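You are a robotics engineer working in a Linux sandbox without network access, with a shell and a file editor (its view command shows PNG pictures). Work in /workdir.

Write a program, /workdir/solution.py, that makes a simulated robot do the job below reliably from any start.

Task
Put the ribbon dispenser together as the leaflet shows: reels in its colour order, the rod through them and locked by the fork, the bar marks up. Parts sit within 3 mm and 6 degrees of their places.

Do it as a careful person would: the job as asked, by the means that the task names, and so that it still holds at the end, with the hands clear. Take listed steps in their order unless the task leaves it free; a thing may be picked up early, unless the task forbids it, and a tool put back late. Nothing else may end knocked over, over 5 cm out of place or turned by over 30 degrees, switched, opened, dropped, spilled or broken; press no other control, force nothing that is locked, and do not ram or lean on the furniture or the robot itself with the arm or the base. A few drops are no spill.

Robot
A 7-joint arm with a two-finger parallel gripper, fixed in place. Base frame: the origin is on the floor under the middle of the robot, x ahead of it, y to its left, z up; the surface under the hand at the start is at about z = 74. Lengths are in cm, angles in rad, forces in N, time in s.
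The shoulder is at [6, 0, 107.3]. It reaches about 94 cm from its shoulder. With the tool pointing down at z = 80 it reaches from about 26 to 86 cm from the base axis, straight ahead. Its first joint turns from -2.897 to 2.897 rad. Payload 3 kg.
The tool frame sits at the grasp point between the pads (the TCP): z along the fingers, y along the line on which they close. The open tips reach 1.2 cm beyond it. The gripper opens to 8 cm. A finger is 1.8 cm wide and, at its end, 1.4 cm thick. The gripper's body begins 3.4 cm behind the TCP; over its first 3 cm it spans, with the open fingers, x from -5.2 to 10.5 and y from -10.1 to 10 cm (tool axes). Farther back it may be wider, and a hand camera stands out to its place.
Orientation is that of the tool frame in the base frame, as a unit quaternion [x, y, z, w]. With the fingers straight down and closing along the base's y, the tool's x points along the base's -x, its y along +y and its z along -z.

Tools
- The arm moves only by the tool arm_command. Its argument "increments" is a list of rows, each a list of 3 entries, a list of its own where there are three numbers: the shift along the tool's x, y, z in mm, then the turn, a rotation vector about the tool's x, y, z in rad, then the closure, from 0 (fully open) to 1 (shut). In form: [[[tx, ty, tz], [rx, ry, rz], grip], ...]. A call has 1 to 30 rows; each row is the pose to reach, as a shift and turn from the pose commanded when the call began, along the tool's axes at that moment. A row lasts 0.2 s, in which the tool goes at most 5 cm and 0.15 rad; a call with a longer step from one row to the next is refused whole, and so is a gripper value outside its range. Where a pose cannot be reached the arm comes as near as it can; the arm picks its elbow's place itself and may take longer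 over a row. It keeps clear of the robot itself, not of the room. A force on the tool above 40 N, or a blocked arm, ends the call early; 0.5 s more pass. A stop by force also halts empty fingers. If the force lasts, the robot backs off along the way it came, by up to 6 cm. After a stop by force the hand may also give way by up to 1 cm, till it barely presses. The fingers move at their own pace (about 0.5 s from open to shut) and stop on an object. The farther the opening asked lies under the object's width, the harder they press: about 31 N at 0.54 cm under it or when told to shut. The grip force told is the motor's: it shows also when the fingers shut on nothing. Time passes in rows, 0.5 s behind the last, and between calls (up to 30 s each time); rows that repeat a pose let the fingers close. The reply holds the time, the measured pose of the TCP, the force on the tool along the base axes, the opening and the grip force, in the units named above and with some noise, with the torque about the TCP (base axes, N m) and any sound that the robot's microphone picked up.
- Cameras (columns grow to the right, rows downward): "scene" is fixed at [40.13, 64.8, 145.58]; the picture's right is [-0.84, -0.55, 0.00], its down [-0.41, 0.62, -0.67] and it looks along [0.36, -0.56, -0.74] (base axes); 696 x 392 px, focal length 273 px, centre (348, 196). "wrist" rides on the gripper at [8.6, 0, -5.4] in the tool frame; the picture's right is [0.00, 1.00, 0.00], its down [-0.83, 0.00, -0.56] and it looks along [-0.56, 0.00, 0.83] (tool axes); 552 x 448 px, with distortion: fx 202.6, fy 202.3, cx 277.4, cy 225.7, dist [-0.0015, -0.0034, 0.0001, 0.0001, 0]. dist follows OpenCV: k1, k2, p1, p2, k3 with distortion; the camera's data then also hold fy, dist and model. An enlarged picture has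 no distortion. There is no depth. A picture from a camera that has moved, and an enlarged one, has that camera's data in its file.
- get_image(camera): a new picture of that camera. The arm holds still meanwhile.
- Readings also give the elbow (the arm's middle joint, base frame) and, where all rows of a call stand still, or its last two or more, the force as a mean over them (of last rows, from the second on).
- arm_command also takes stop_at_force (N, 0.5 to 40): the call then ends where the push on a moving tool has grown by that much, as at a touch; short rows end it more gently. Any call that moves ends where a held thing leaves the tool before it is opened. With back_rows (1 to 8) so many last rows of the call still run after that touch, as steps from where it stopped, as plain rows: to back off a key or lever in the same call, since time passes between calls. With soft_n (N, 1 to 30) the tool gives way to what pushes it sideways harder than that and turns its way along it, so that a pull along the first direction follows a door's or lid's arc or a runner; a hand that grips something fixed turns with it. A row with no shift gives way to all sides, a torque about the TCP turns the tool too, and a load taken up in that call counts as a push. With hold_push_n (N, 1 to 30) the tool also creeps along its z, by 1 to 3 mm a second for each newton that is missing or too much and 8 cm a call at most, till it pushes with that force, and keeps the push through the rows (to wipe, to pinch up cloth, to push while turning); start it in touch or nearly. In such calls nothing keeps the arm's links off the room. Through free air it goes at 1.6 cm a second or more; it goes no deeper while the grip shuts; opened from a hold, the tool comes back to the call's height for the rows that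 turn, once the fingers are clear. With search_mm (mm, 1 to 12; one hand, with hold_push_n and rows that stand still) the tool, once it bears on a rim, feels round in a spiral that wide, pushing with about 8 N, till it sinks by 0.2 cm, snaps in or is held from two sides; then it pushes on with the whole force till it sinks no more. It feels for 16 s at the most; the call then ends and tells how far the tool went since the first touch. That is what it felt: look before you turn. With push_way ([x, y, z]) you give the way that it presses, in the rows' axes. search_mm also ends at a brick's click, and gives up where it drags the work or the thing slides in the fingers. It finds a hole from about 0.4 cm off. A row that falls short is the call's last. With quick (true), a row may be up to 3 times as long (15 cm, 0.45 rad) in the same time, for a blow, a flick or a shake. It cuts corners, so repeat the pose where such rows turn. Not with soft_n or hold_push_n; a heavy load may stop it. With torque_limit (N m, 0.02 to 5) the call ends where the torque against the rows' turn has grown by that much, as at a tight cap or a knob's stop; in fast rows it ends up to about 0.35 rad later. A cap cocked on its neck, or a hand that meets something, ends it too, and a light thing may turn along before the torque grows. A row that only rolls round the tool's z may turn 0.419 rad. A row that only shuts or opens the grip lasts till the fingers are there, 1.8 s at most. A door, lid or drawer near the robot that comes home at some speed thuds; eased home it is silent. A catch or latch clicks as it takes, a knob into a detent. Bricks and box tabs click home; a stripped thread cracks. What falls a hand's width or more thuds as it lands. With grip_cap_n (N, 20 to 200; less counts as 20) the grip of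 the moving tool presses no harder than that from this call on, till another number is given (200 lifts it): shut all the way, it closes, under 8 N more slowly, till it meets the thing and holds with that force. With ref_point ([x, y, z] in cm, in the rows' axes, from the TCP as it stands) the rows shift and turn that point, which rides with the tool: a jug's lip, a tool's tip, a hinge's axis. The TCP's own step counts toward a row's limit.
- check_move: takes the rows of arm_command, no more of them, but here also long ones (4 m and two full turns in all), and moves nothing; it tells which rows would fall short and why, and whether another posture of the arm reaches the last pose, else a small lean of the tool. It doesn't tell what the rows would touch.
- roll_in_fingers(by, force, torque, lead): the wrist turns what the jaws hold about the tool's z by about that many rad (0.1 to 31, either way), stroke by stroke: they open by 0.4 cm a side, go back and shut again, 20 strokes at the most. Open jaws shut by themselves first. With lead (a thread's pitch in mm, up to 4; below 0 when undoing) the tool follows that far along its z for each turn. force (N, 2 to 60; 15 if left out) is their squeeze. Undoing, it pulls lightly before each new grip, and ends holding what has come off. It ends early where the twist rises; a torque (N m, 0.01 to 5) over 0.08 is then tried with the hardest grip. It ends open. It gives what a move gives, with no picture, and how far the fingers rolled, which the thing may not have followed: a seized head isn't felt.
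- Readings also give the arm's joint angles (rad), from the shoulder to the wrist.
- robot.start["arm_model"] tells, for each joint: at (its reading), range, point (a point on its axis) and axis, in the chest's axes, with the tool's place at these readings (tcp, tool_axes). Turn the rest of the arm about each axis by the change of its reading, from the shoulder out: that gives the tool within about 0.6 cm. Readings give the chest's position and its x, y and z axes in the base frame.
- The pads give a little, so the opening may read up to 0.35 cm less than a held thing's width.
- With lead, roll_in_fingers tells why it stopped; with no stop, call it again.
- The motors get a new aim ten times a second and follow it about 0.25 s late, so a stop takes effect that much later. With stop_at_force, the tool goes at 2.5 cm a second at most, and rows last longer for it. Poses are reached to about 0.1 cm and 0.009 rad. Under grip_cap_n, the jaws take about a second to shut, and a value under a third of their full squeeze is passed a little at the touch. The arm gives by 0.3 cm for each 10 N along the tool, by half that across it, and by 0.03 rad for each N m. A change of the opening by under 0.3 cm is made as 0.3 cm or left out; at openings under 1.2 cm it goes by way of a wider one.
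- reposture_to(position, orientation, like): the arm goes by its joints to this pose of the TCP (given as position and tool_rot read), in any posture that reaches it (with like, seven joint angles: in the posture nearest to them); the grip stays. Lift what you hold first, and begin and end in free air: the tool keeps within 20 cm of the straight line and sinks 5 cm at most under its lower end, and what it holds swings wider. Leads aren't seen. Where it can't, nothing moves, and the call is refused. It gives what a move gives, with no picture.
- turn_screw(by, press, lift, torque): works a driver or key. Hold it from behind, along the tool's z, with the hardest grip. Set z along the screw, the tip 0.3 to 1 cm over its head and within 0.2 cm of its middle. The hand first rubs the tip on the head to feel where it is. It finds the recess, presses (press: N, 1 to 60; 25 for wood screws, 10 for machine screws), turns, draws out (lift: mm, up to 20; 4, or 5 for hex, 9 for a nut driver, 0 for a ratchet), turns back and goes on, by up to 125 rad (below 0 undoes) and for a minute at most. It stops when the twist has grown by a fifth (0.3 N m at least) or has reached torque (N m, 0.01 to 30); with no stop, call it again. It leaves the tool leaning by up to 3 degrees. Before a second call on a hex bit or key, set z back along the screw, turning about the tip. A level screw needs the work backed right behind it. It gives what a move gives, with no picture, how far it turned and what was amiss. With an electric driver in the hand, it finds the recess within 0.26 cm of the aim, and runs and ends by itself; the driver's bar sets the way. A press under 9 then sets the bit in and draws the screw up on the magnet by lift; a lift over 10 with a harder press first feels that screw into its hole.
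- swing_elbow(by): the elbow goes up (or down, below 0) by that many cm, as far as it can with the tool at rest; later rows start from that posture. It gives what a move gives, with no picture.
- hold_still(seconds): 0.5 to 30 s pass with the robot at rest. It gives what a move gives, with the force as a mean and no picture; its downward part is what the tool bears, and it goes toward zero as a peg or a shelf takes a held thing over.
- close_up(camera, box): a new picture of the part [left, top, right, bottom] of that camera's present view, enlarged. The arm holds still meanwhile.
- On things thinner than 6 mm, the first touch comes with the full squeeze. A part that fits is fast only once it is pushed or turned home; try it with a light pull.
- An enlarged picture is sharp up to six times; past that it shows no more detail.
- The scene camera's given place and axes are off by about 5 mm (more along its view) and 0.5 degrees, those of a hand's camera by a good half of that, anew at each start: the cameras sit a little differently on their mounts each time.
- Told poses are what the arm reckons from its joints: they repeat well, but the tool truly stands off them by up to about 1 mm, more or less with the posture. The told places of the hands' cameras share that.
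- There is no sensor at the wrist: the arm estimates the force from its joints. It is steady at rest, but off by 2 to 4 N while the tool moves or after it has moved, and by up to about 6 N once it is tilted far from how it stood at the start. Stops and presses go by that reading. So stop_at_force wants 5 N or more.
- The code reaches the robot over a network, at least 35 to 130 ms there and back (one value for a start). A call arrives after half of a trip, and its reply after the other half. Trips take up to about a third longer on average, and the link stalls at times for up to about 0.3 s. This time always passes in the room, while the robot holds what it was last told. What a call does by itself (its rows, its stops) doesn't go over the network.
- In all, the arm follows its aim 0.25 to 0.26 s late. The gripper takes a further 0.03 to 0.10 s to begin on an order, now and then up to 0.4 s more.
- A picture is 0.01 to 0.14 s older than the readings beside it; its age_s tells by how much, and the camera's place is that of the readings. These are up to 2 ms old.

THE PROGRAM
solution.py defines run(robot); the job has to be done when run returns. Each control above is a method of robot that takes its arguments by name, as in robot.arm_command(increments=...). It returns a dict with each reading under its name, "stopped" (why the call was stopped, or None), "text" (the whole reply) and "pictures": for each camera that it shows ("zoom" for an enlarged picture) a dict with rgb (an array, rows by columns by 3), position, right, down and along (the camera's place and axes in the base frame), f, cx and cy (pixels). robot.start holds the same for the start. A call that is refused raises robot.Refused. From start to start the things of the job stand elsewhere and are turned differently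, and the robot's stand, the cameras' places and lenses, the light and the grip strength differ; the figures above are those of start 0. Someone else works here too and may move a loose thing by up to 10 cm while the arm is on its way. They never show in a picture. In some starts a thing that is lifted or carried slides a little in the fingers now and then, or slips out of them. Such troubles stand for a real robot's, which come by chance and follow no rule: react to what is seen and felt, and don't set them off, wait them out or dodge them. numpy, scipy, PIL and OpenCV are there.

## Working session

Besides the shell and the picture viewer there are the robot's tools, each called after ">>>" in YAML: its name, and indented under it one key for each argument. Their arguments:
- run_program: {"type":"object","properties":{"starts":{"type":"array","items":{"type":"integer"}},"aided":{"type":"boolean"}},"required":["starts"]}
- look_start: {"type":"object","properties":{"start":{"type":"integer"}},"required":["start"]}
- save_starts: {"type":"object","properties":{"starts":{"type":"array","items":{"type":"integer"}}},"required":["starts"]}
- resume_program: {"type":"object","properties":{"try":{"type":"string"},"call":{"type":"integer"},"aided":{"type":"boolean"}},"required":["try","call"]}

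Start 0 reads:
time_s: 0.0
position: [40.88, -15.25, 107.98]
tool_rot: [0.0, 1.0, 0.0, 0.0]
ft_force: [0.0, 0.0, 0.0]
ft_torque: [0.0, 0.0, 0.0]
grip_width: 8.0
grip_force: 0.1
joint angles: [-0.391, -0.525, -0.019, 2.567, -0.01, 1.1, -0.403]
elbow: [-2.11, 3.21, 138.8]
chest position: [-0.01, 0.01, 107.3]
chest axes: [[1.0, 0.0004, 0.0], [-0.0004, 1.0, 0.0], [0.0, 0.0, 1.0]]
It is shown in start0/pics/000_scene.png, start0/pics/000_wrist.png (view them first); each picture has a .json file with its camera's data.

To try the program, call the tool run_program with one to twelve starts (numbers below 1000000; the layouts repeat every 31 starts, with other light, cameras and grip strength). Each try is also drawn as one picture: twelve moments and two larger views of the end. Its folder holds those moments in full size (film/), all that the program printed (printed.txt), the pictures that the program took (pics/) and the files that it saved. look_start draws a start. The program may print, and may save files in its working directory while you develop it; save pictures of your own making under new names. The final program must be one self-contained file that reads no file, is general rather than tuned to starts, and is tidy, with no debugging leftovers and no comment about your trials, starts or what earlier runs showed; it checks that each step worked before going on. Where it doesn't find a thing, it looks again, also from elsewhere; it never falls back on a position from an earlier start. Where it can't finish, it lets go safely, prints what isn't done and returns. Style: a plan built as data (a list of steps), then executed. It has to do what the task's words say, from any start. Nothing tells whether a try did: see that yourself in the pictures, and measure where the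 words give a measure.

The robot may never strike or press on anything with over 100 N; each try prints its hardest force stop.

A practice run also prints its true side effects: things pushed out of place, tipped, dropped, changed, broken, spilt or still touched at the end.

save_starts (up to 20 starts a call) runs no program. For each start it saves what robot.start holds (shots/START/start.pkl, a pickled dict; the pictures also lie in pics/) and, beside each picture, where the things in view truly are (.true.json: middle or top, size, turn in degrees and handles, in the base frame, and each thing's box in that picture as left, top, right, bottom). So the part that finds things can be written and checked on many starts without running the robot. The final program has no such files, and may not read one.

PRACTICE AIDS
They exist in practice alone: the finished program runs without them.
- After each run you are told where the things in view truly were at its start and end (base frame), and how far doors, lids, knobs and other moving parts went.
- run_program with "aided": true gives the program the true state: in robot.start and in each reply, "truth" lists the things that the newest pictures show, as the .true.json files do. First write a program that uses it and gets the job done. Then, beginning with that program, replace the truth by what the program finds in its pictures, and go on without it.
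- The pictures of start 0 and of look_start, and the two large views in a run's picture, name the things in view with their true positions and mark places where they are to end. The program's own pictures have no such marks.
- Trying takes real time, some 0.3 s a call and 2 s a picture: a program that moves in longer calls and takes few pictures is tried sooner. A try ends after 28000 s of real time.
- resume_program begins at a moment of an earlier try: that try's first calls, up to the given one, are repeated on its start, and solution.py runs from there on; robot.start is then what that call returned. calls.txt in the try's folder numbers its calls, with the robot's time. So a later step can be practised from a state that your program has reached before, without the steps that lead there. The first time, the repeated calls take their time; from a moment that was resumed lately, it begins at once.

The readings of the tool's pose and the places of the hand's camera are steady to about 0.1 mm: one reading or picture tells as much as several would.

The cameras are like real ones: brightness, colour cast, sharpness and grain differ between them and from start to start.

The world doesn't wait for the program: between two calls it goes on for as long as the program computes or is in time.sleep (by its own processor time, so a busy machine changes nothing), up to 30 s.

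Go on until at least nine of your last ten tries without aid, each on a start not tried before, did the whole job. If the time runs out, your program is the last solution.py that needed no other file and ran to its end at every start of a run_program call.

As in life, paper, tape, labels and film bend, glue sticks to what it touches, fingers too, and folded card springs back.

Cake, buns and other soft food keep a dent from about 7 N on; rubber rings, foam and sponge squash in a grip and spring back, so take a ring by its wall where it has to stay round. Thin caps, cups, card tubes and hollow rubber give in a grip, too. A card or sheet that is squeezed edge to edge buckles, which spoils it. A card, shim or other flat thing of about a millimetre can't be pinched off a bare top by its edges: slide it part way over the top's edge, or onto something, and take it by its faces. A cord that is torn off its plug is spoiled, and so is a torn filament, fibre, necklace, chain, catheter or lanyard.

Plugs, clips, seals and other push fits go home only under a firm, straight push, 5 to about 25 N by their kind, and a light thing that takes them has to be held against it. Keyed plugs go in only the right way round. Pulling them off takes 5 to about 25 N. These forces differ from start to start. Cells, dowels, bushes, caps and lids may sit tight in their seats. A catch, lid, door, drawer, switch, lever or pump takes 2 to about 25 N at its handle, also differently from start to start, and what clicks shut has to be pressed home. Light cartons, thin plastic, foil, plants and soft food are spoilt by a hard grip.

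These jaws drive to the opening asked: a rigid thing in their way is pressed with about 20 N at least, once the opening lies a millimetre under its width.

```bash
cd /workdir; ls -laR . | head -50; cat start0/pics/*.json
```

```text
.:
total 16
drwxr-xr-x  4 agent agent 4096 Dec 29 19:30 .
drwxr-xr-x 22 root  root  4096 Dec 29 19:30 ..
drwxr-xr-x  2 agent agent 4096 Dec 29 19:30 pics
drwxr-xr-x  3 agent agent 4096 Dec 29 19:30 start0

./pics:
total 8
drwxr-xr-x 2 agent agent 4096 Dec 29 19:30 .
drwxr-xr-x 4 agent agent 4096 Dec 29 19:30 ..

./start0:
total 12
drwxr-xr-x 3 agent agent 4096 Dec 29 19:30 .
drwxr-xr-x 4 agent agent 4096 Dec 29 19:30 ..
drwxr-xr-x 2 agent agent 4096 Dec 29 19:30 pics

./start0/pics:
total 668
drwxr-xr-x 2 agent agent   4096 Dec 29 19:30 .
drwxr-xr-x 3 agent agent   4096 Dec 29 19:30 ..
-rw-r--r-- 1 agent agent    196 Jan  1  1970 000_scene.json
-rw-r--r-- 1 agent agent 387773 Jan  1  1970 000_scene.png
-rw-r--r-- 1 agent agent    274 Jan  1  1970 000_wrist.json
-rw-r--r-- 1 agent agent 275881 Jan  1  1970 000_wrist.png
{"position": [40.13, 64.8, 145.58], "right": [-0.8376, -0.5463, 0.0], "down": [-0.4069, 0.6239, -0.6673], "along": [0.3645, -0.5589, -0.7448], "f": 272.7, "cx": 348.0, "cy": 196.0, "age_s": 0.049}{"position": [32.22, -15.34, 113.4], "right": [-0.0003, 1.0, -0.0006], "down": [0.8267, 0.0006, 0.5626], "along": [0.5626, -0.0004, -0.8267], "f": 202.6, "cx": 277.4, "cy": 225.7, "fy": 202.3, "dist": [-0.0015, -0.0034, 0.0001, 0.0001, 0], "model": "radial", "age_s": 0.049}
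```

View /workdir/start0/pics/000_scene.png

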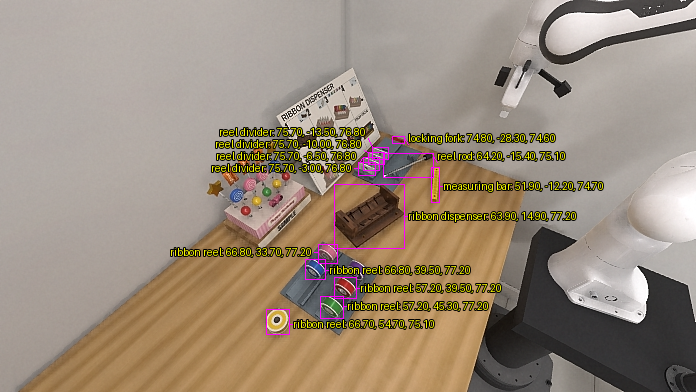

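View /workdir/start0/pics/000_wrist.png

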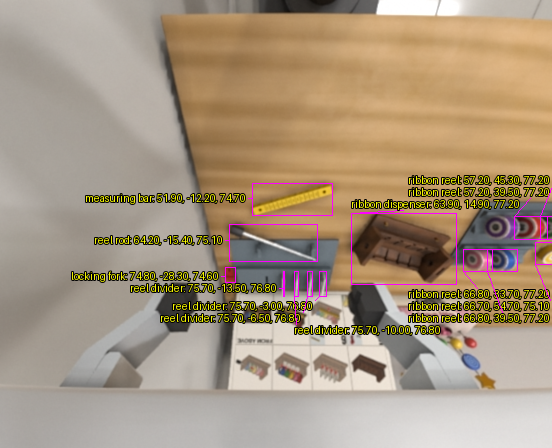

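>>> save_starts:
  starts: [0,1,2,3,4,5,6,7,8,9,10,11,12,13,14,15,16,17,18,19]

```text
shots/0: start.pkl, pics/000_scene.true.json, pics/000_wrist.true.json
shots/1: start.pkl, pics/000_scene.true.json, pics/000_wrist.true.json
shots/2: start.pkl, pics/000_scene.true.json, pics/000_wrist.true.json
shots/3: start.pkl, pics/000_scene.true.json, pics/000_wrist.true.json
shots/4: start.pkl, pics/000_scene.true.json, pics/000_wrist.true.json
shots/5: start.pkl, pics/000_scene.true.json, pics/000_wrist.true.json
shots/6: start.pkl, pics/000_scene.true.json, pics/000_wrist.true.json
shots/7: start.pkl, pics/000_scene.true.json, pics/000_wrist.true.json
shots/8: start.pkl, pics/000_scene.true.json, pics/000_wrist.true.json
shots/9: start.pkl, pics/000_scene.true.json, pics/000_wrist.true.json
shots/10: start.pkl, pics/000_scene.true.json, pics/000_wrist.true.json
shots/11: start.pkl, pics/000_scene.true.json, pics/000_wrist.true.json
shots/12: start.pkl, pics/000_scene.true.json, pics/000_wrist.true.json
shots/13: start.pkl, pics/000_scene.true.json, pics/000_wrist.true.json
shots/14: start.pkl, pics/000_scene.true.json, pics/000_wrist.true.json
shots/15: start.pkl, pics/000_scene.true.json, pics/000_wrist.true.json
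shots/16: start.pkl, pics/000_scene.true.json, pics/000_wrist.true.json
shots/17: start.pkl, pics/000_scene.true.json, pics/000_wrist.true.json
shots/18: start.pkl, pics/000_scene.true.json, pics/000_wrist.true.json
shots/19: start.pkl, pics/000_scene.true.json, pics/000_wrist.true.json
```

```bash
cd /workdir; cat > solution.py <<'E'
import numpy as np
def run(robot):
    s=robot.start
    for k,v in s.items():
        if k!='pictures': print(k,v)
    r=robot.close_up(camera='scene',box=[270,60,390,200])
    print(r['text'])
    r=robot.close_up(camera='scene',box=[320,175,420,255])
    r=robot.close_up(camera='scene',box=[345,125,455,205])
    r=robot.close_up(camera='scene',box=[260,235,380,340])
E
nproc; free -g; python3 -c "import cv2,scipy,numpy,sys;print(cv2.__version__,scipy.__version__,numpy.__version__,sys.version)"; pip list 2>/dev/null | head -50
```

```text
2
               total        used        free      shared  buff/cache   available
Mem:               3           0           3           0           0           3
Swap:              0           0           0
4.12.0 1.16.1 2.3.5 3.13.15 (main, Aug  5 2026, 12:25:43) [GCC 15.3.0]
```

>>> run_program:
  starts: [0]
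  aided: true

```text
start 0: the program ran to its end; ended at 0 s after 4 calls; force stops 0; side effects: none; picture: runs/002_start0/film.png
truly, at the start (base frame, cm): ribbon dispenser middle [63.9, 14.9, 77.2], turned -108.0 degrees; ribbon reel middle [57.2, 39.5, 77.2], turned -90.0 degrees; ribbon reel middle [66.8, 33.7, 77.2], turned -90.0 degrees; ribbon reel middle [66.7, 54.7, 75.1], turned -42.0 degrees; ribbon reel middle [57.2, 45.3, 77.2], turned -90.0 degrees; ribbon reel middle [66.8, 39.5, 77.2], turned -90.0 degrees; reel divider middle [75.7, -3.0, 76.8], turned -90.0 degrees; reel divider middle [75.7, -6.5, 76.8], turned -90.0 degrees; reel divider middle [75.7, -10.0, 76.8], turned -90.0 degrees; reel divider middle [75.7, -13.5, 76.8], turned -90.0 degrees; reel rod middle [64.2, -15.4, 75.1], turned -116.0 degrees; locking fork middle [74.8, -28.3, 74.6], turned -2.0 degrees; measuring bar middle [51.9, -12.2, 74.7], turned -72.0 degrees
truly, at the end (base frame, cm): ribbon dispenser middle [63.9, 14.9, 77.2], turned -108.0 degrees; ribbon reel middle [57.2, 39.5, 77.2], turned -90.0 degrees; ribbon reel middle [66.8, 33.7, 77.2], turned -90.0 degrees; ribbon reel middle [66.7, 54.7, 75.1], turned -42.0 degrees; ribbon reel middle [57.2, 45.3, 77.2], turned -90.0 degrees; ribbon reel middle [66.8, 39.5, 77.2], turned -90.0 degrees; reel divider middle [75.7, -3.0, 76.8], turned -90.0 degrees; reel divider middle [75.7, -6.5, 76.8], turned -90.0 degrees; reel divider middle [75.7, -10.0, 76.8], turned -90.0 degrees; reel divider middle [75.7, -13.5, 76.8], turned -90.0 degrees; reel rod middle [64.2, -15.4, 75.1], turned -116.0 degrees; locking fork middle [74.8, -28.3, 74.6], turned -2.0 degrees; measuring bar middle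 [51.9, -12.2, 74.7], turned -72.0 degrees
2], 'size': [20.4, 11.4, 6.4], 'yaw': -108.0, 'tilt': 0, 'foot_top_z': [74.0, 80.4]}, {'name': 'ribbon reel', 'centre': [57.2, 39.5, 77.2], 'size': [2.2, 5.2, 5.2], 'yaw': -90.0, 'tilt': 0, 'foot_top_z': [74.6, 79.8]}, {'name': 'ribbon reel', 'centre': [66.8, 33.7, 77.2], 'size': [2.2, 5.2, 5.2], 'yaw': -90.0, 'tilt': 0, 'foot_top_z': [74.6, 79.8]}, {'name': 'ribbon reel', 'centre': [66.7, 54.7, 75.1], 'size': [2.2, 5.2, 5.2], 'yaw': -42.0, 'tilt': 90, 'foot_top_z': [74.0, 76.2]}, {'name': 'ribbon reel', 'centre': [57.2, 45.3, 77.2], 'size': [2.2, 5.2, 5.2], 'yaw': -90.0, 'tilt': 0, 'foot_top_z': [74.6, 79.8]}, {'name': 'ribbon reel', 'centre': [66.8, 39.5, 77.2], 'size': [2.2, 5.2, 5.2], 'yaw': -90.0, 'tilt': 0, 'foot_top_z': [74.6, 79.8]}, {'name': 'reel divider', 'centre': [75.7, -3.0, 76.8], 'size': [0.4, 6.7, 4.0], 'yaw': -90.0, 'tilt': 0, 'foot_top_z': [74.8, 78.8]}, {'name': 'reel divider', 'centre': [75.7, -6.5, 76.8], 'size': [0.4, 6.7, 4.0], 'yaw': -90.0, 'tilt': 0, 'foot_top_z': [74.8, 78.8]}, {'name': 'reel divider', 'centre': [75.7, -10.0, 76.8], 'size': [0.4, 6.7, 4.0], 'yaw': -90.0, 'tilt': 0, 'foot_top_z': [74.8, 78.8]}, {'name': 'reel divider', 'centre': [75.7, -13.5, 76.8], 'size': [0.4, 6.7, 4.0], 'yaw': -90.0, 'tilt': 0, 'foot_top_z': [74.8, 78.8]}, {'name': 'reel rod', 'centre': [64.2, -15.4, 75.1], 'size': [23.4, 2.4, 2.4], 'yaw': -116.0, 'tilt': 0, 'foot_top_z': [73.8, 76.4]}, {'name': 'locking fork', 'centre': [74.8, -28.3, 74.6], 'size': [1.3, 2.4, 5.2], 'yaw': -2.0, 'tilt': 90, 'foot_top_z': [74.0, 75.3]}, {'name': 'measuring bar', 'centre': [51.9, -12.2, 74.7], 'size': [17.0, 1.8, 1.4], 'yaw': -72.0, 'tilt': 0, 'foot_top_z': [74.0, 75.4]}]
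arm_model {'at': [-0.39148, -0.525, -0.01955, 2.56738, -0.011, 1.09903, -0.40317], 'range': [[-2.86234, 2.86234], [-1.72788, 1.72788], [-2.86234, 2.86234], [0.10472, 3.03687], [-2.86234, 2.86234], [-0.57596, 3.12414], [-3.64774, 2.07694]], 'point': [[6.0, 0.0, 0.0], [6.0, 0.0, 0.0], [-8.64, 6.04, 27.34], [-2.1, 3.17, 31.48], [32.77, -11.81, 21.38], [32.77, -11.81, 21.38], [40.87, -15.27, 10.68]], 'axis': [[0.0, 0.0, 1.0], [0.3815, 0.9244, 0.0], [-0.4633, 0.1912, 0.8653], [0.3971, 0.9177, 0.0098], [0.8193, -0.3497, -0.4543], [0.3925, 0.9197, 0.0], [0.0002, -0.0001, -1.0]], 'slides': [False, False, False, False, False, False, False], 'tcp': [40.87, -15.27, 0.68], 'tool_axes': [[-1.0, 0.0002, -0.0002], [0.0002, 1.0, -0.0001], [0.0002, -0.0001, -1.0]]}
2.80 times; it has an f, cx and cy of its own
```

```bash
cd /workdir; ls -R runs | head -40; cat runs/002_start0/printed.txt; cat runs/002_start0/calls.txt; cat shots/0/pics/000_scene.true.json
```

```text
runs:
002_start0

runs/002_start0:
calls.txt
film
film.png
pics
printed.txt
solution.py

runs/002_start0/film:
00_0s.png
01_0s.png
02_0s.png
03_0s.png
04_0s.png
05_0s.png
06_0s.png
07_0s.png
08_0s.png
09_0s.png
10_0s.png
11_0s.png

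runs/002_start0/pics:
000_scene.json
000_scene.png
000_wrist.json
000_wrist.png
001_zoom.json
001_zoom.png
002_zoom.json
002_zoom.png
003_zoom.json
003_zoom.png
004_zoom.json
004_zoom.png
stopped None
text time_s: 0.0
position: [40.88, -15.25, 107.98]
tool_rot: [0.0, 1.0, 0.0, 0.0]
ft_force: [0.0, 0.0, 0.0]
ft_torque: [0.0, 0.0, 0.0]
grip_width: 8.0
grip_force: 0.1
joint angles: [-0.391, -0.525, -0.019, 2.567, -0.01, 1.1, -0.403]
elbow: [-2.11, 3.21, 138.8]
chest position: [-0.01, 0.01, 107.3]
chest axes: [[1.0, 0.0004, 0.0], [-0.0004, 1.0, 0.0], [0.0, 0.0, 1.0]]
time_s 0.0
position [40.88, -15.25, 107.98]
tool_rot [0.0, 1.0, 0.0, 0.0]
ft_force [0.0, 0.0, 0.0]
ft_torque [0.0, 0.0, 0.0]
grip_width 8.0
grip_force 0.1
joint angles [-0.391, -0.525, -0.019, 2.567, -0.01, 1.1, -0.403]
elbow [-2.11, 3.21, 138.8]
chest position [-0.01, 0.01, 107.3]
chest axes [[1.0, 0.0004, 0.0], [-0.0004, 1.0, 0.0], [0.0, 0.0, 1.0]]
truth [{'name': 'ribbon dispenser', 'centre': [63.9, 14.9, 77.2], 'size': [20.4, 11.4, 6.4], 'yaw': -108.0, 'tilt': 0, 'foot_top_z': [74.0, 80.4]}, {'name': 'ribbon reel', 'centre': [57.2, 39.5, 77.2], 'size': [2.2, 5.2, 5.2], 'yaw': -90.0, 'tilt': 0, 'foot_top_z': [74.6, 79.8]}, {'name': 'ribbon reel', 'centre': [66.8, 33.7, 77.2], 'size': [2.2, 5.2, 5.2], 'yaw': -90.0, 'tilt': 0, 'foot_top_z': [74.6, 79.8]}, {'name': 'ribbon reel', 'centre': [66.7, 54.7, 75.1], 'size': [2.2, 5.2, 5.2], 'yaw': -42.0, 'tilt': 90, 'foot_top_z': [74.0, 76.2]}, {'name': 'ribbon reel', 'centre': [57.2, 45.3, 77.2], 'size': [2.2, 5.2, 5.2], 'yaw': -90.0, 'tilt': 0, 'foot_top_z': [74.6, 79.8]}, {'name': 'ribbon reel', 'centre': [66.8, 39.5, 77.2], 'size': [2.2, 5.2, 5.2], 'yaw': -90.0, 'tilt': 0, 'foot_top_z': [74.6, 79.8]}, {'name': 'reel divider', 'centre': [75.7, -3.0, 76.8], 'size': [0.4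, 6.7, 4.0], 'yaw': -90.0, 'tilt': 0, 'foot_top_z': [74.8, 78.8]}, {'name': 'reel divider', 'centre': [75.7, -6.5, 76.8], 'size': [0.4, 6.7, 4.0], 'yaw': -90.0, 'tilt': 0, 'foot_top_z': [74.8, 78.8]}, {'name': 'reel divider', 'centre': [75.7, -10.0, 76.8], 'size': [0.4, 6.7, 4.0], 'yaw': -90.0, 'tilt': 0, 'foot_top_z': [74.8, 78.8]}, {'name': 'reel divider', 'centre': [75.7, -13.5, 76.8], 'size': [0.4, 6.7, 4.0], 'yaw': -90.0, 'tilt': 0, 'foot_top_z': [74.8, 78.8]}, {'name': 'reel rod', 'centre': [64.2, -15.4, 75.1], 'size': [23.4, 2.4, 2.4], 'yaw': -116.0, 'tilt': 0, 'foot_top_z': [73.8, 76.4]}, {'name': 'locking fork', 'centre': [74.8, -28.3, 74.6], 'size': [1.3, 2.4, 5.2], 'yaw': -2.0, 'tilt': 90, 'foot_top_z': [74.0, 75.3]}, {'name': 'measuring bar', 'centre': [51.9, -12.2, 74.7], 'size': [17.0, 1.8, 1.4], 'yaw': -72.0, 'tilt': 0, 'foot_top_z': [74.0, 75.4]}]
arm_model {'at': [-0.39148, -0.525, -0.01955, 2.56738, -0.011, 1.09903, -0.40317], 'range': [[-2.86234, 2.86234], [-1.72788, 1.72788], [-2.86234, 2.86234], [0.10472, 3.03687], [-2.86234, 2.86234], [-0.57596, 3.12414], [-3.64774, 2.07694]], 'point': [[6.0, 0.0, 0.0], [6.0, 0.0, 0.0], [-8.64, 6.04, 27.34], [-2.1, 3.17, 31.48], [32.77, -11.81, 21.38], [32.77, -11.81, 21.38], [40.87, -15.27, 10.68]], 'axis': [[0.0, 0.0, 1.0], [0.3815, 0.9244, 0.0], [-0.4633, 0.1912, 0.8653], [0.3971, 0.9177, 0.0098], [0.8193, -0.3497, -0.4543], [0.3925, 0.9197, 0.0], [0.0002, -0.0001, -1.0]], 'slides': [False, False, False, False, False, False, False], 'tcp': [40.87, -15.27, 0.68], 'tool_axes': [[-1.0, 0.0002, -0.0002], [0.0002, 1.0, -0.0001], [0.0002, -0.0001, -1.0]]}
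2.80 times; it has an f, cx and cy of its own
1 0.1 s close_up
2 0.1 s close_up
3 0.1 s close_up
4 0.2 s close_up
{"time_s": 0.0, "things": [{"name": "ribbon dispenser", "centre": [63.9, 14.9, 77.2], "size": [20.4, 11.4, 6.4], "yaw": -108.0, "tilt": 0, "foot_top_z": [74.0, 80.4], "box": [334, 184, 404, 248]}, {"name": "ribbon reel", "centre": [57.2, 39.5, 77.2], "size": [2.2, 5.2, 5.2], "yaw": -90.0, "tilt": 0, "foot_top_z": [74.6, 79.8], "box": [334, 277, 356, 298]}, {"name": "ribbon reel", "centre": [66.8, 33.7, 77.2], "size": [2.2, 5.2, 5.2], "yaw": -90.0, "tilt": 0, "foot_top_z": [74.6, 79.8], "box": [318, 244, 337, 263]}, {"name": "ribbon reel", "centre": [66.7, 54.7, 75.1], "size": [2.2, 5.2, 5.2], "yaw": -42.0, "tilt": 90, "foot_top_z": [74.0, 76.2], "box": [266, 309, 289, 334]}, {"name": "ribbon reel", "centre": [57.2, 45.3, 77.2], "size": [2.2, 5.2, 5.2], "yaw": -90.0, "tilt": 0, "foot_top_z": [74.6, 79.8], "box": [320, 296, 343, 318]}, {"name": "ribbon reel", "centre": [66.8, 39.5, 77.2], "size": [2.2, 5.2, 5.2], "yaw": -90.0, "tilt": 0, "foot_top_z": [74.6, 79.8], "box": [305, 259, 325, 279]}, {"name": "reel divider", "centre": [75.7, -3.0, 76.8], "size": [0.4, 6.7, 4.0], "yaw": -90.0, "tilt": 0, "foot_top_z": [74.8, 78.8], "box": [358, 162, 375, 175]}, {"name": "reel divider", "centre": [75.7, -6.5, 76.8], "size": [0.4, 6.7, 4.0], "yaw": -90.0, "tilt": 0, "foot_top_z": [74.8, 78.8], "box": [363, 157, 379, 170]}, {"name": "reel divider", "centre": [75.7, -10.0, 76.8], "size": [0.4, 6.7, 4.0], "yaw": -90.0, "tilt": 0, "foot_top_z": [74.8, 78.8], "box": [368, 152, 384, 164]}, {"name": "reel divider", "centre": [75.7, -13.5, 76.8], "size": [0.4, 6.7, 4.0], "yaw": -90.0, "tilt": 0, "foot_top_z": [74.8, 78.8], "box": [372, 147, 388, 159]}, {"name": "reel rod", "centre":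 [64.2, -15.4, 75.1], "size": [23.4, 2.4, 2.4], "yaw": -116.0, "tilt": 0, "foot_top_z": [73.8, 76.4], "box": [383, 153, 433, 177]}, {"name": "locking fork", "centre": [74.8, -28.3, 74.6], "size": [1.3, 2.4, 5.2], "yaw": -2.0, "tilt": 90, "foot_top_z": [74.0, 75.3], "box": [392, 136, 404, 143]}, {"name": "measuring bar", "centre": [51.9, -12.2, 74.7], "size": [17.0, 1.8, 1.4], "yaw": -72.0, "tilt": 0, "foot_top_z": [74.0, 75.4], "box": [431, 167, 439, 202]}]}
```

View /workdir/runs/002_start0/film.png

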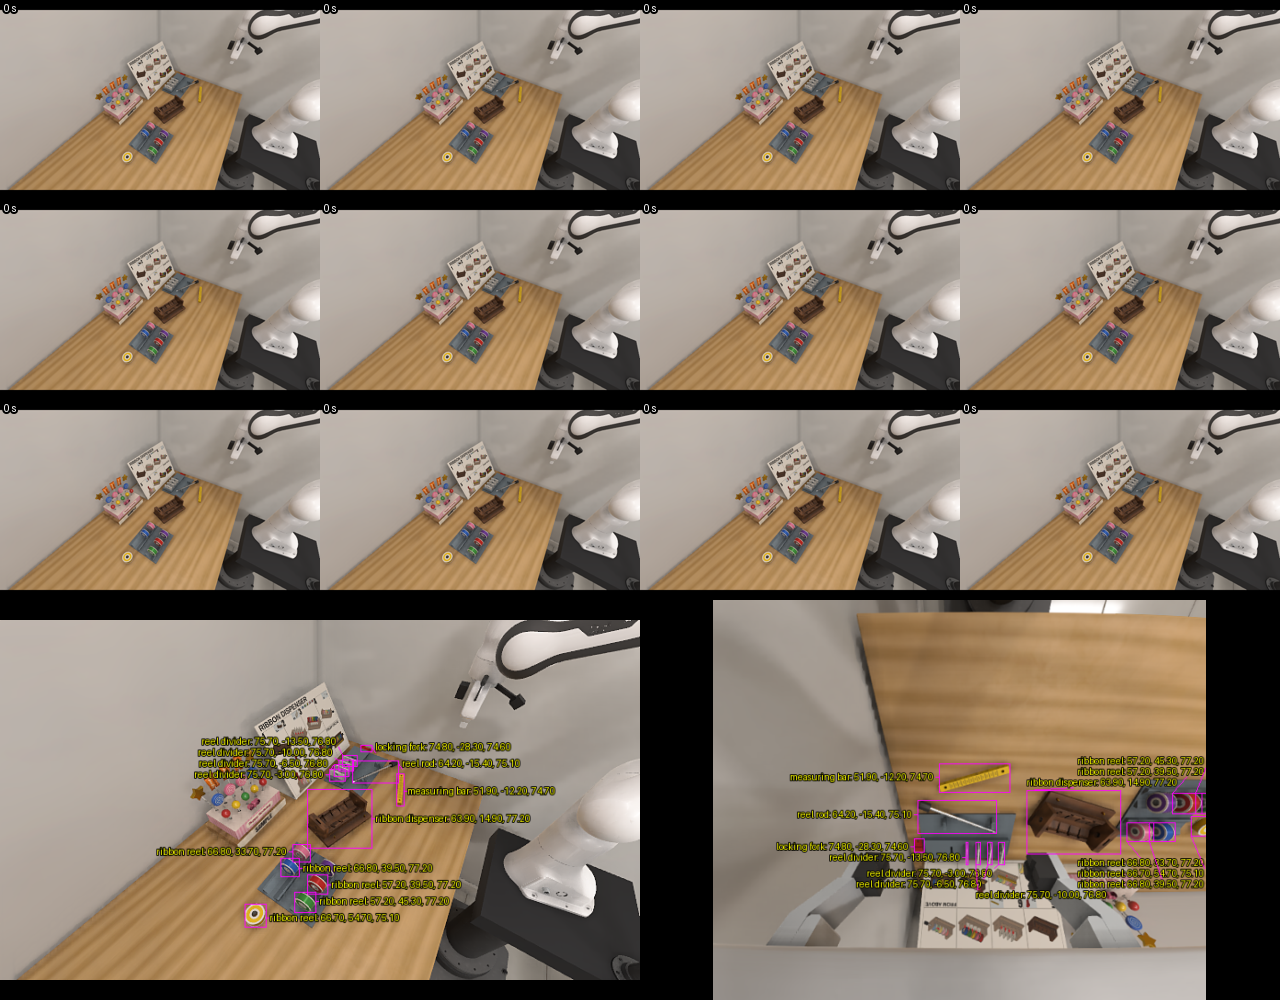

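View /workdir/runs/002_start0/pics/001_zoom.png

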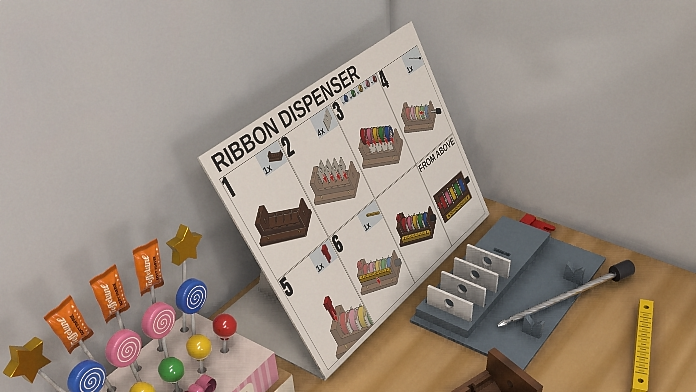

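View /workdir/runs/002_start0/pics/002_zoom.png

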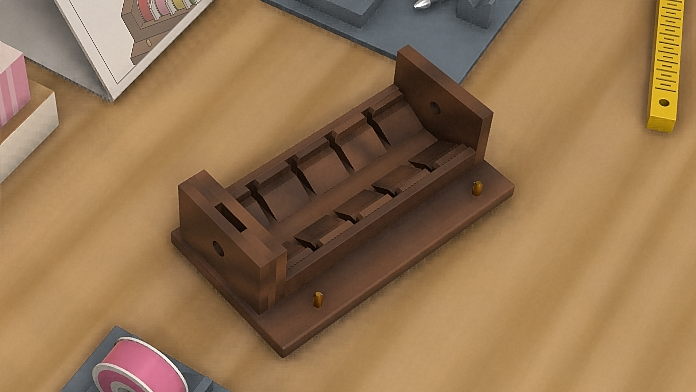

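View /workdir/runs/002_start0/pics/003_zoom.png

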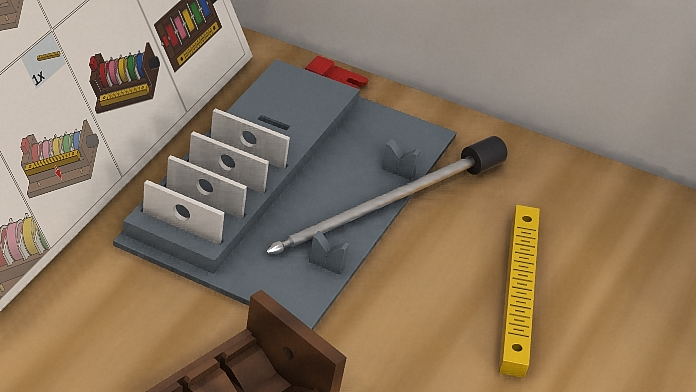

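View /workdir/runs/002_start0/pics/004_zoom.png

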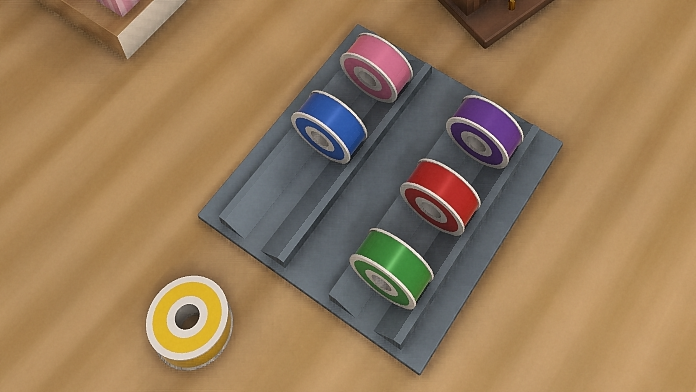

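```bash
cd /workdir; cat > summ.py <<'E'
import json,pickle,sys,os
for s in sorted(map(int,os.listdir('shots'))):
    st=pickle.load(open(f'shots/{s}/start.pkl','rb'))
    T={}
    for c in ('scene','wrist'):
        for t in json.load(open(f'shots/{s}/pics/000_{c}.true.json'))['things']:
            T[(t['name'],tuple(t['centre']))]=t
    print('==',s,st['position'],st['tool_rot'],'chest',st['chest position'],'scene',st['pictures']['scene']['position'],st['pictures']['scene']['f'], st['pictures']['wrist']['f'])
    for k,t in sorted(T.items()):
        print('   ',t['name'][:9],t['centre'],t['size'],t['yaw'],t['tilt'],t['foot_top_z'])
E
python3 summ.py | head -140
python3 - <<'E'
from PIL import Image
for k in range(2):
    M=Image.new('RGB',(696*2,392*5))
    for i in range(10):
        M.paste(Image.open(f'/workdir/shots/{k*10+i}/pics/000_scene.png'),((i%2)*696,(i//2)*392))
    M.save(f'/tmp/m{k}.png')
E
```

```text
== 0 [40.88, -15.25, 107.98] [0.0, 1.0, 0.0, 0.0] chest [-0.01, 0.01, 107.3] scene [ 40.13  64.8  145.58] 272.7 202.6
    locking f [74.8, -28.3, 74.6] [1.3, 2.4, 5.2] -2.0 90 [74.0, 75.3]
    measuring [51.9, -12.2, 74.7] [17.0, 1.8, 1.4] -72.0 0 [74.0, 75.4]
    reel divi [75.7, -13.5, 76.8] [0.4, 6.7, 4.0] -90.0 0 [74.8, 78.8]
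    reel divi [75.7, -10.0, 76.8] [0.4, 6.7, 4.0] -90.0 0 [74.8, 78.8]
    reel divi [75.7, -6.5, 76.8] [0.4, 6.7, 4.0] -90.0 0 [74.8, 78.8]
    reel divi [75.7, -3.0, 76.8] [0.4, 6.7, 4.0] -90.0 0 [74.8, 78.8]
    reel rod [64.2, -15.4, 75.1] [23.4, 2.4, 2.4] -116.0 0 [73.8, 76.4]
    ribbon di [63.9, 14.9, 77.2] [20.4, 11.4, 6.4] -108.0 0 [74.0, 80.4]
    ribbon re [57.2, 39.5, 77.2] [2.2, 5.2, 5.2] -90.0 0 [74.6, 79.8]
    ribbon re [57.2, 45.3, 77.2] [2.2, 5.2, 5.2] -90.0 0 [74.6, 79.8]
    ribbon re [66.7, 54.7, 75.1] [2.2, 5.2, 5.2] -42.0 90 [74.0, 76.2]
    ribbon re [66.8, 33.7, 77.2] [2.2, 5.2, 5.2] -90.0 0 [74.6, 79.8]
    ribbon re [66.8, 39.5, 77.2] [2.2, 5.2, 5.2] -90.0 0 [74.6, 79.8]
== 1 [39.26, 28.51, 108.81] [0.0, 1.0, 0.0, 0.0] chest [-0.01, -0.0, 107.3] scene [ 40.15  64.8  129.58] 295.8 202.6
    locking f [74.6, -24.7, 75.2] [1.3, 2.4, 5.2] 92.0 90 [74.6, 75.9]
    measuring [56.3, -9.7, 74.7] [17.0, 1.8, 1.4] 153.0 0 [74.0, 75.4]
    purple ri [62.2, 33.7, 77.2] [2.2, 5.2, 5.2] -90.0 0 [74.6, 79.8]
    reel divi [80.4, -8.4, 76.8] [0.4, 6.7, 4.0] -89.0 0 [74.8, 78.8]
    reel divi [80.4, -4.9, 76.8] [0.4, 6.7, 4.0] -89.0 0 [74.8, 78.8]
    reel divi [80.5, -15.4, 76.8] [0.4, 6.7, 4.0] -89.0 0 [74.8, 78.8]
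    reel divi [80.5, -11.9, 76.8] [0.4, 6.7, 4.0] -89.0 0 [74.8, 78.8]
    reel rod [69.8, -16.4, 76.8] [23.4, 2.4, 2.4] -89.0 0 [75.6, 78.0]
    ribbon di [58.9, 15.9, 77.2] [20.4, 11.4, 6.4] -87.0 0 [74.0, 80.4]
    ribbon re [58.7, 54.5, 75.1] [2.2, 5.2, 5.2] -77.0 90 [74.0, 76.2]
    ribbon re [62.2, 39.5, 77.2] [2.2, 5.2, 5.2] -90.0 0 [74.6, 79.8]
    ribbon re [71.1, 53.5, 75.1] [2.2, 5.2, 5.2] -89.0 90 [74.0, 76.2]
    ribbon re [71.8, 33.7, 77.2] [2.2, 5.2, 5.2] -90.0 0 [74.6, 79.8]
    ribbon re [71.8, 39.5, 77.2] [2.2, 5.2, 5.2] -90.0 0 [74.6, 79.8]
== 2 [38.03, 37.09, 106.89] [0.0, 1.0, 0.0, 0.0] chest [0.02, -0.01, 107.28] scene [ 22.22  65.04 129.57] 210.2 202.6
    locking f [80.4, 21.5, 75.2] [1.3, 2.4, 5.2] -15.0 90 [74.6, 75.9]
    measuring [59.3, 21.5, 74.7] [17.0, 1.8, 1.4] -18.0 0 [74.0, 75.4]
    purple ri [34.3, 53.7, 77.2] [2.2, 5.2, 5.2] -45.0 0 [74.6, 79.8]
    reel divi [72.2, 39.7, 76.8] [0.4, 6.7, 4.0] -47.0 0 [74.8, 78.8]
    reel divi [74.6, 37.1, 76.8] [0.4, 6.7, 4.0] -47.0 0 [74.8, 78.8]
    reel divi [77.0, 34.6, 76.8] [0.4, 6.7, 4.0] -47.0 0 [74.8, 78.8]
    reel divi [79.4, 32.0, 76.8] [0.4, 6.7, 4.0] -47.0 0 [74.8, 78.8]
    reel rod [72.2, 24.1, 76.8] [23.4, 2.4, 2.4] -47.0 0 [75.6, 78.0]
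    reel tray [33.6, 61.2, 74.8] [19.0, 19.0, 1.7] -45.0 0 [74.0, 75.7]
    ribbon di [48.0, 46.5, 77.2] [20.4, 11.4, 6.4] 40.0 0 [74.0, 80.4]
    ribbon re [19.6, 67.6, 75.1] [2.2, 5.2, 5.2] -89.0 90 [74.0, 76.2]
    ribbon re [26.7, 74.2, 75.1] [2.2, 5.2, 5.2] 1.0 90 [74.0, 76.2]
    ribbon re [30.2, 57.8, 77.2] [2.2, 5.2, 5.2] -45.0 0 [74.6, 79.8]
    ribbon re [37.0, 64.6, 77.2] [2.2, 5.2, 5.2] -45.0 0 [74.6, 79.8]
    ribbon re [41.1, 60.5, 77.2] [2.2, 5.2, 5.2] -45.0 0 [74.6, 79.8]
== 3 [46.76, -8.29, 109.43] [-0.001, 1.0, 0.0, 0.0] chest [-0.0, 0.0, 107.3] scene [ 39.93  64.81 145.68] 253.4 202.6
    locking f [70.5, -12.6, 75.2] [1.3, 2.4, 5.2] 76.0 90 [74.6, 75.9]
    measuring [50.3, -10.2, 74.7] [17.0, 1.8, 1.4] -17.0 0 [74.0, 75.4]
    parts boa [72.3, -13.8, 75.6] [27.0, 17.0, 3.2] -92.0 0 [74.0, 77.2]
    reel divi [76.5, -13.9, 76.8] [0.4, 6.7, 4.0] -92.0 0 [74.8, 78.8]
    reel divi [76.6, -10.4, 76.8] [0.4, 6.7, 4.0] -92.0 0 [74.8, 78.8]
    reel divi [76.7, -6.9, 76.8] [0.4, 6.7, 4.0] -92.0 0 [74.8, 78.8]
    reel divi [76.8, -3.4, 76.8] [0.4, 6.7, 4.0] -92.0 0 [74.8, 78.8]
    reel rod [67.2, -28.2, 74.9] [23.4, 2.4, 2.4] 165.0 68 [72.9, 76.9]
    ribbon di [62.3, 14.5, 77.2] [20.4, 11.4, 6.4] 50.0 0 [74.0, 80.4]
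    ribbon re [57.2, 39.5, 77.2] [2.2, 5.2, 5.2] -90.0 0 [74.6, 79.8]
    ribbon re [66.8, 33.7, 77.2] [2.2, 5.2, 5.2] -90.0 0 [74.6, 79.8]
    ribbon re [66.8, 39.5, 77.2] [2.2, 5.2, 5.2] -90.0 0 [74.6, 79.8]
    ribbon re [66.8, 45.3, 77.2] [2.2, 5.2, 5.2] -90.0 0 [74.6, 79.8]
    ribbon re [68.7, 54.5, 75.1] [2.2, 5.2, 5.2] 96.0 90 [74.0, 76.2]
== 4 [36.41, 32.11, 103.0] [0.0, 1.0, 0.0, 0.0] chest [-0.0, 0.01, 107.32] scene [ 22.18  65.   129.53] 210.2 202.6
    locking f [72.3, 31.3, 75.2] [1.3, 2.4, 5.2] 121.0 90 [74.6, 75.9]
    measuring [55.9, 23.4, 74.7] [17.0, 1.8, 1.4] -29.0 0 [74.0, 75.4]
    purple ri [27.2, 60.7, 77.2] [2.2, 5.2, 5.2] -45.0 0 [74.6, 79.8]
    reel divi [66.4, 47.8, 76.8] [0.4, 6.7, 4.0] -47.0 0 [74.8, 78.8]
    reel divi [68.8, 45.2, 76.8] [0.4, 6.7, 4.0] -47.0 0 [74.8, 78.8]
    reel divi [71.2, 42.7, 76.8] [0.4, 6.7, 4.0] -47.0 0 [74.8, 78.8]
    reel divi [73.6, 40.1, 76.8] [0.4, 6.7, 4.0] -47.0 0 [74.8, 78.8]
    reel rod [66.2, 32.2, 76.8] [23.4, 2.4, 2.4] -47.0 0 [75.6, 78.0]
    ribbon di [35.4, 47.4, 77.2] [20.4, 11.4, 6.4] -151.0 0 [74.0, 80.4]
    ribbon re [14.9, 73.0, 75.4] [2.2, 5.2, 5.2] 135.0 97 [73.9, 77.0]
    ribbon re [19.7, 80.4, 75.1] [2.2, 5.2, 5.2] -148.0 90 [74.0, 76.2]
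    ribbon re [23.1, 64.8, 77.2] [2.2, 5.2, 5.2] -45.0 0 [74.6, 79.8]
    ribbon re [29.9, 71.6, 77.2] [2.2, 5.2, 5.2] -45.0 0 [74.6, 79.8]
    ribbon re [34.0, 67.5, 77.2] [2.2, 5.2, 5.2] -45.0 0 [74.6, 79.8]
== 5 [39.26, -0.04, 107.39] [0.001, 1.0, 0.0, 0.0] chest [-0.01, -0.0, 107.3] scene [ 39.95  49.88 145.51] 210.2 202.6
    locking f [78.0, 27.8, 75.2] [1.3, 2.4, 5.2] -54.0 90 [74.6, 75.9]
    measuring [59.5, 21.9, 74.7] [17.0, 1.8, 1.4] -7.0 0 [74.0, 75.4]
    reel divi [66.2, 47.8, 76.8] [0.4, 6.7, 4.0] -44.0 0 [74.8, 78.8]
    reel divi [68.7, 45.4, 76.8] [0.4, 6.7, 4.0] -44.0 0 [74.8, 78.8]
    reel divi [71.3, 42.9, 76.8] [0.4, 6.7, 4.0] -44.0 0 [74.8, 78.8]
    reel divi [73.8, 40.5, 76.8] [0.4, 6.7, 4.0] -44.0 0 [74.8, 78.8]
    reel rod [66.9, 32.3, 76.8] [23.4, 2.4, 2.4] -44.0 0 [75.6, 78.0]
    ribbon di [38.8, 47.9, 77.2] [20.4, 11.4, 6.4] -122.0 0 [74.0, 80.4]
    ribbon re [12.8, 74.5, 75.1] [2.2, 5.2, 5.2] -101.0 90 [74.0, 76.2]
    ribbon re [21.0, 82.9, 75.1] [2.2, 5.2, 5.2] -81.0 90 [74.0, 76.2]
    ribbon re [23.1, 64.8, 77.2] [2.2, 5.2, 5.2] -45.0 0 [74.6, 79.8]
    ribbon re [29.9, 71.6, 77.2] [2.2, 5.2, 5.2] -45.0 0 [74.6, 79.8]
    ribbon re [34.0, 67.5, 77.2] [2.2, 5.2, 5.2] -45.0 0 [74.6, 79.8]
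== 6 [34.94, -18.55, 105.52] [0.0, 1.0, 0.0, 0.0] chest [0.01, 0.0, 107.29] scene [ 40.07  64.77 145.58] 321.1 202.6
    locking f [70.3, -36.0, 75.2] [1.3, 2.4, 5.2] 111.0 90 [74.6, 75.9]
    measuring [52.4, -23.5, 74.7] [17.0, 1.8, 1.4] -169.0 0 [74.0, 75.4]
    reel divi [76.5, -24.2, 76.8] [0.4, 6.7, 4.0] -92.0 0 [74.8, 78.8]
    reel divi [76.6, -20.7, 76.8] [0.4, 6.7, 4.0] -92.0 0 [74.8, 78.8]
    reel divi [76.8, -17.2, 76.8] [0.4, 6.7, 4.0] -92.0 0 [74.8, 78.8]
    reel divi [76.9, -13.7, 76.8] [0.4, 6.7, 4.0] -92.0 0 [74.8, 78.8]
    reel rod [65.8, -24.5, 76.8] [23.4, 2.4, 2.4] -92.0 0 [75.6, 78.0]
    ribbon di [62.2, 5.0, 77.2] [20.4, 11.4, 6.4] 136.0 0 [74.0, 80.4]
    ribbon re [55.5, 33.5, 77.2] [2.2, 5.2, 5.2] -124.0 0 [74.6, 79.8]
    ribbon re [60.2, 23.4, 77.2] [2.2, 5.2, 5.2] -124.0 0 [74.6, 79.8]
    ribbon re [61.3, 43.8, 75.4] [2.2, 5.2, 5.2] 56.0 91 [74.0, 76.9]
    ribbon re [64.0, 28.8, 77.3] [2.2, 5.2, 5.2] 44.0 6 [74.6, 80.1]
    ribbon re [69.3, 38.4, 75.4] [2.2, 5.2, 5.2] 56.0 96 [73.9, 77.0]
== 7 [43.03, -10.25, 107.57] [0.0, 1.0, 0.0, 0.0] chest [0.0, 0.0, 107.3] scene [ 40.02  49.76 145.71] 243.2 202.6
    locking f [70.9, -42.5, 77.2] [1.3, 2.4, 5.2] 169.0 0 [74.6, 79.8]
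    measuring [51.6, -38.1, 74.7] [17.0, 1.8, 1.4] -115.0 0 [74.0, 75.4]
    purple ri [57.2, 13.7, 77.2] [2.2, 5.2, 5.2] -90.0 0 [74.6, 79.8]
    reel divi [75.7, -35.5, 76.8] [0.4, 6.7, 4.0] -92.0 0 [74.8, 78.8]
    reel divi [75.8, -32.0, 76.8] [0.4, 6.7, 4.0] -92.0 0 [74.8, 78.8]
    reel divi [75.9, -28.5, 76.8] [0.4, 6.7, 4.0] -92.0 0 [74.8, 78.8]
    reel divi [76.0, -25.0, 76.8] [0.4, 6.7, 4.0] -92.0 0 [74.8, 78.8]
    reel rod [60.7, -40.5, 75.8] [23.4, 2.4, 2.4] -56.0 9 [74.4, 77.2]
    ribbon di [60.7, -5.9, 77.2] [20.4, 11.4, 6.4] -62.0 0 [74.0, 80.4]
    ribbon re [57.2, 19.5, 77.2] [2.2, 5.2, 5.2] -90.0 0 [74.6, 79.8]
    ribbon re [62.7, 6.7, 76.6] [2.2, 5.2, 5.2] 7.0 75 [73.4, 79.8]
    ribbon re [66.0, 33.6, 75.1] [2.2, 5.2, 5.2] 14.0 90 [74.0, 76.2]
    ribbon re [66.8, 19.5, 77.2] [2.2, 5.2, 5.2] -90.0 0 [74.6, 79.8]
    ribbon re [66.8, 25.3, 77.2] [2.2, 5.2, 5.2] -90.0 0 [74.6, 79.8]
== 8 [50.13, -12.62, 102.93] [-0.001, 1.0, 0.0, 0.0] chest [0.01, -0.02, 107.31] scene [ 40.07  49.8  145.69] 317.3 202.6
    locking f [75.7, -28.0, 77.4] [1.3, 2.4, 5.2] -90.0 0 [74.8, 80.0]
    measuring [53.1, -21.7, 74.7] [17.0, 1.8, 1.4] 39.0 0 [74.0, 75.4]
    parts boa [71.5, -23.5, 75.6] [27.0, 17.0, 3.2] -90.0 0 [74.0, 77.2]
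    reel divi [75.7, -23.5, 76.8] [0.4, 6.7, 4.0] -90.0 0 [74.8, 78.8]
    reel divi [75.7, -20.0, 76.8] [0.4, 6.7, 4.0] -90.0 0 [74.8, 78.8]
    reel divi [75.7, -16.5, 76.8] [0.4, 6.7, 4.0] -90.0 0 [74.8, 78.8]
    reel divi [75.7, -13.0, 76.8] [0.4, 6.7, 4.0] -90.0 0 [74.8, 78.8]
    reel rod [63.0, -29.3, 75.1] [23.4, 2.4, 2.4] -100.0 0 [73.8, 76.4]
    ribbon di [55.6, 5.9, 77.2] [20.4, 11.4, 6.4] -19.0 0 [74.0, 80.4]
    ribbon re [55.2, 30.8, 77.2] [2.2, 5.2, 5.2] -106.0 0 [74.6, 79.8]
    ribbon re [62.3, 40.7, 75.4] [2.2, 5.2, 5.2] 74.0 96 [73.9, 77.0]
    ribbon re [62.7, 22.6, 77.2] [2.2, 5.2, 5.2] -106.0 0 [74.6, 79.8]
    ribbon re [64.4, 28.1, 77.2] [2.2, 5.2, 5.2] -106.0 0 [74.6, 79.8]
    ribbon re [66.0, 33.7, 77.2] [2.2, 5.2, 5.2] -106.0 0 [74.6, 79.8]
== 9 [24.68, 40.8, 105.75] [0.0, 1.0, 0.0, 0.0] chest [-0.01, 0.0, 107.31] scene [ 39.89  64.85 129.54] 239.8 202.6
    locking f [76.2, 26.5, 75.2] [1.3, 2.4, 5.2] -49.0 90 [74.6, 75.9]
    measuring [64.0, 15.0, 74.7] [17.0, 1.8, 1.4] 10.0 0 [74.0, 75.4]
    purple ri [30.8, 57.2, 77.2] [2.2, 5.2, 5.2] -45.0 0 [74.6, 79.8]
    reel divi [68.9, 42.1, 76.8] [0.4, 6.7, 4.0] -43.0 0 [74.8, 78.8]
    reel divi [71.4, 39.7, 76.8] [0.4, 6.7, 4.0] -43.0 0 [74.8, 78.8]
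    reel divi [74.0, 37.3, 76.8] [0.4, 6.7, 4.0] -43.0 0 [74.8, 78.8]
```

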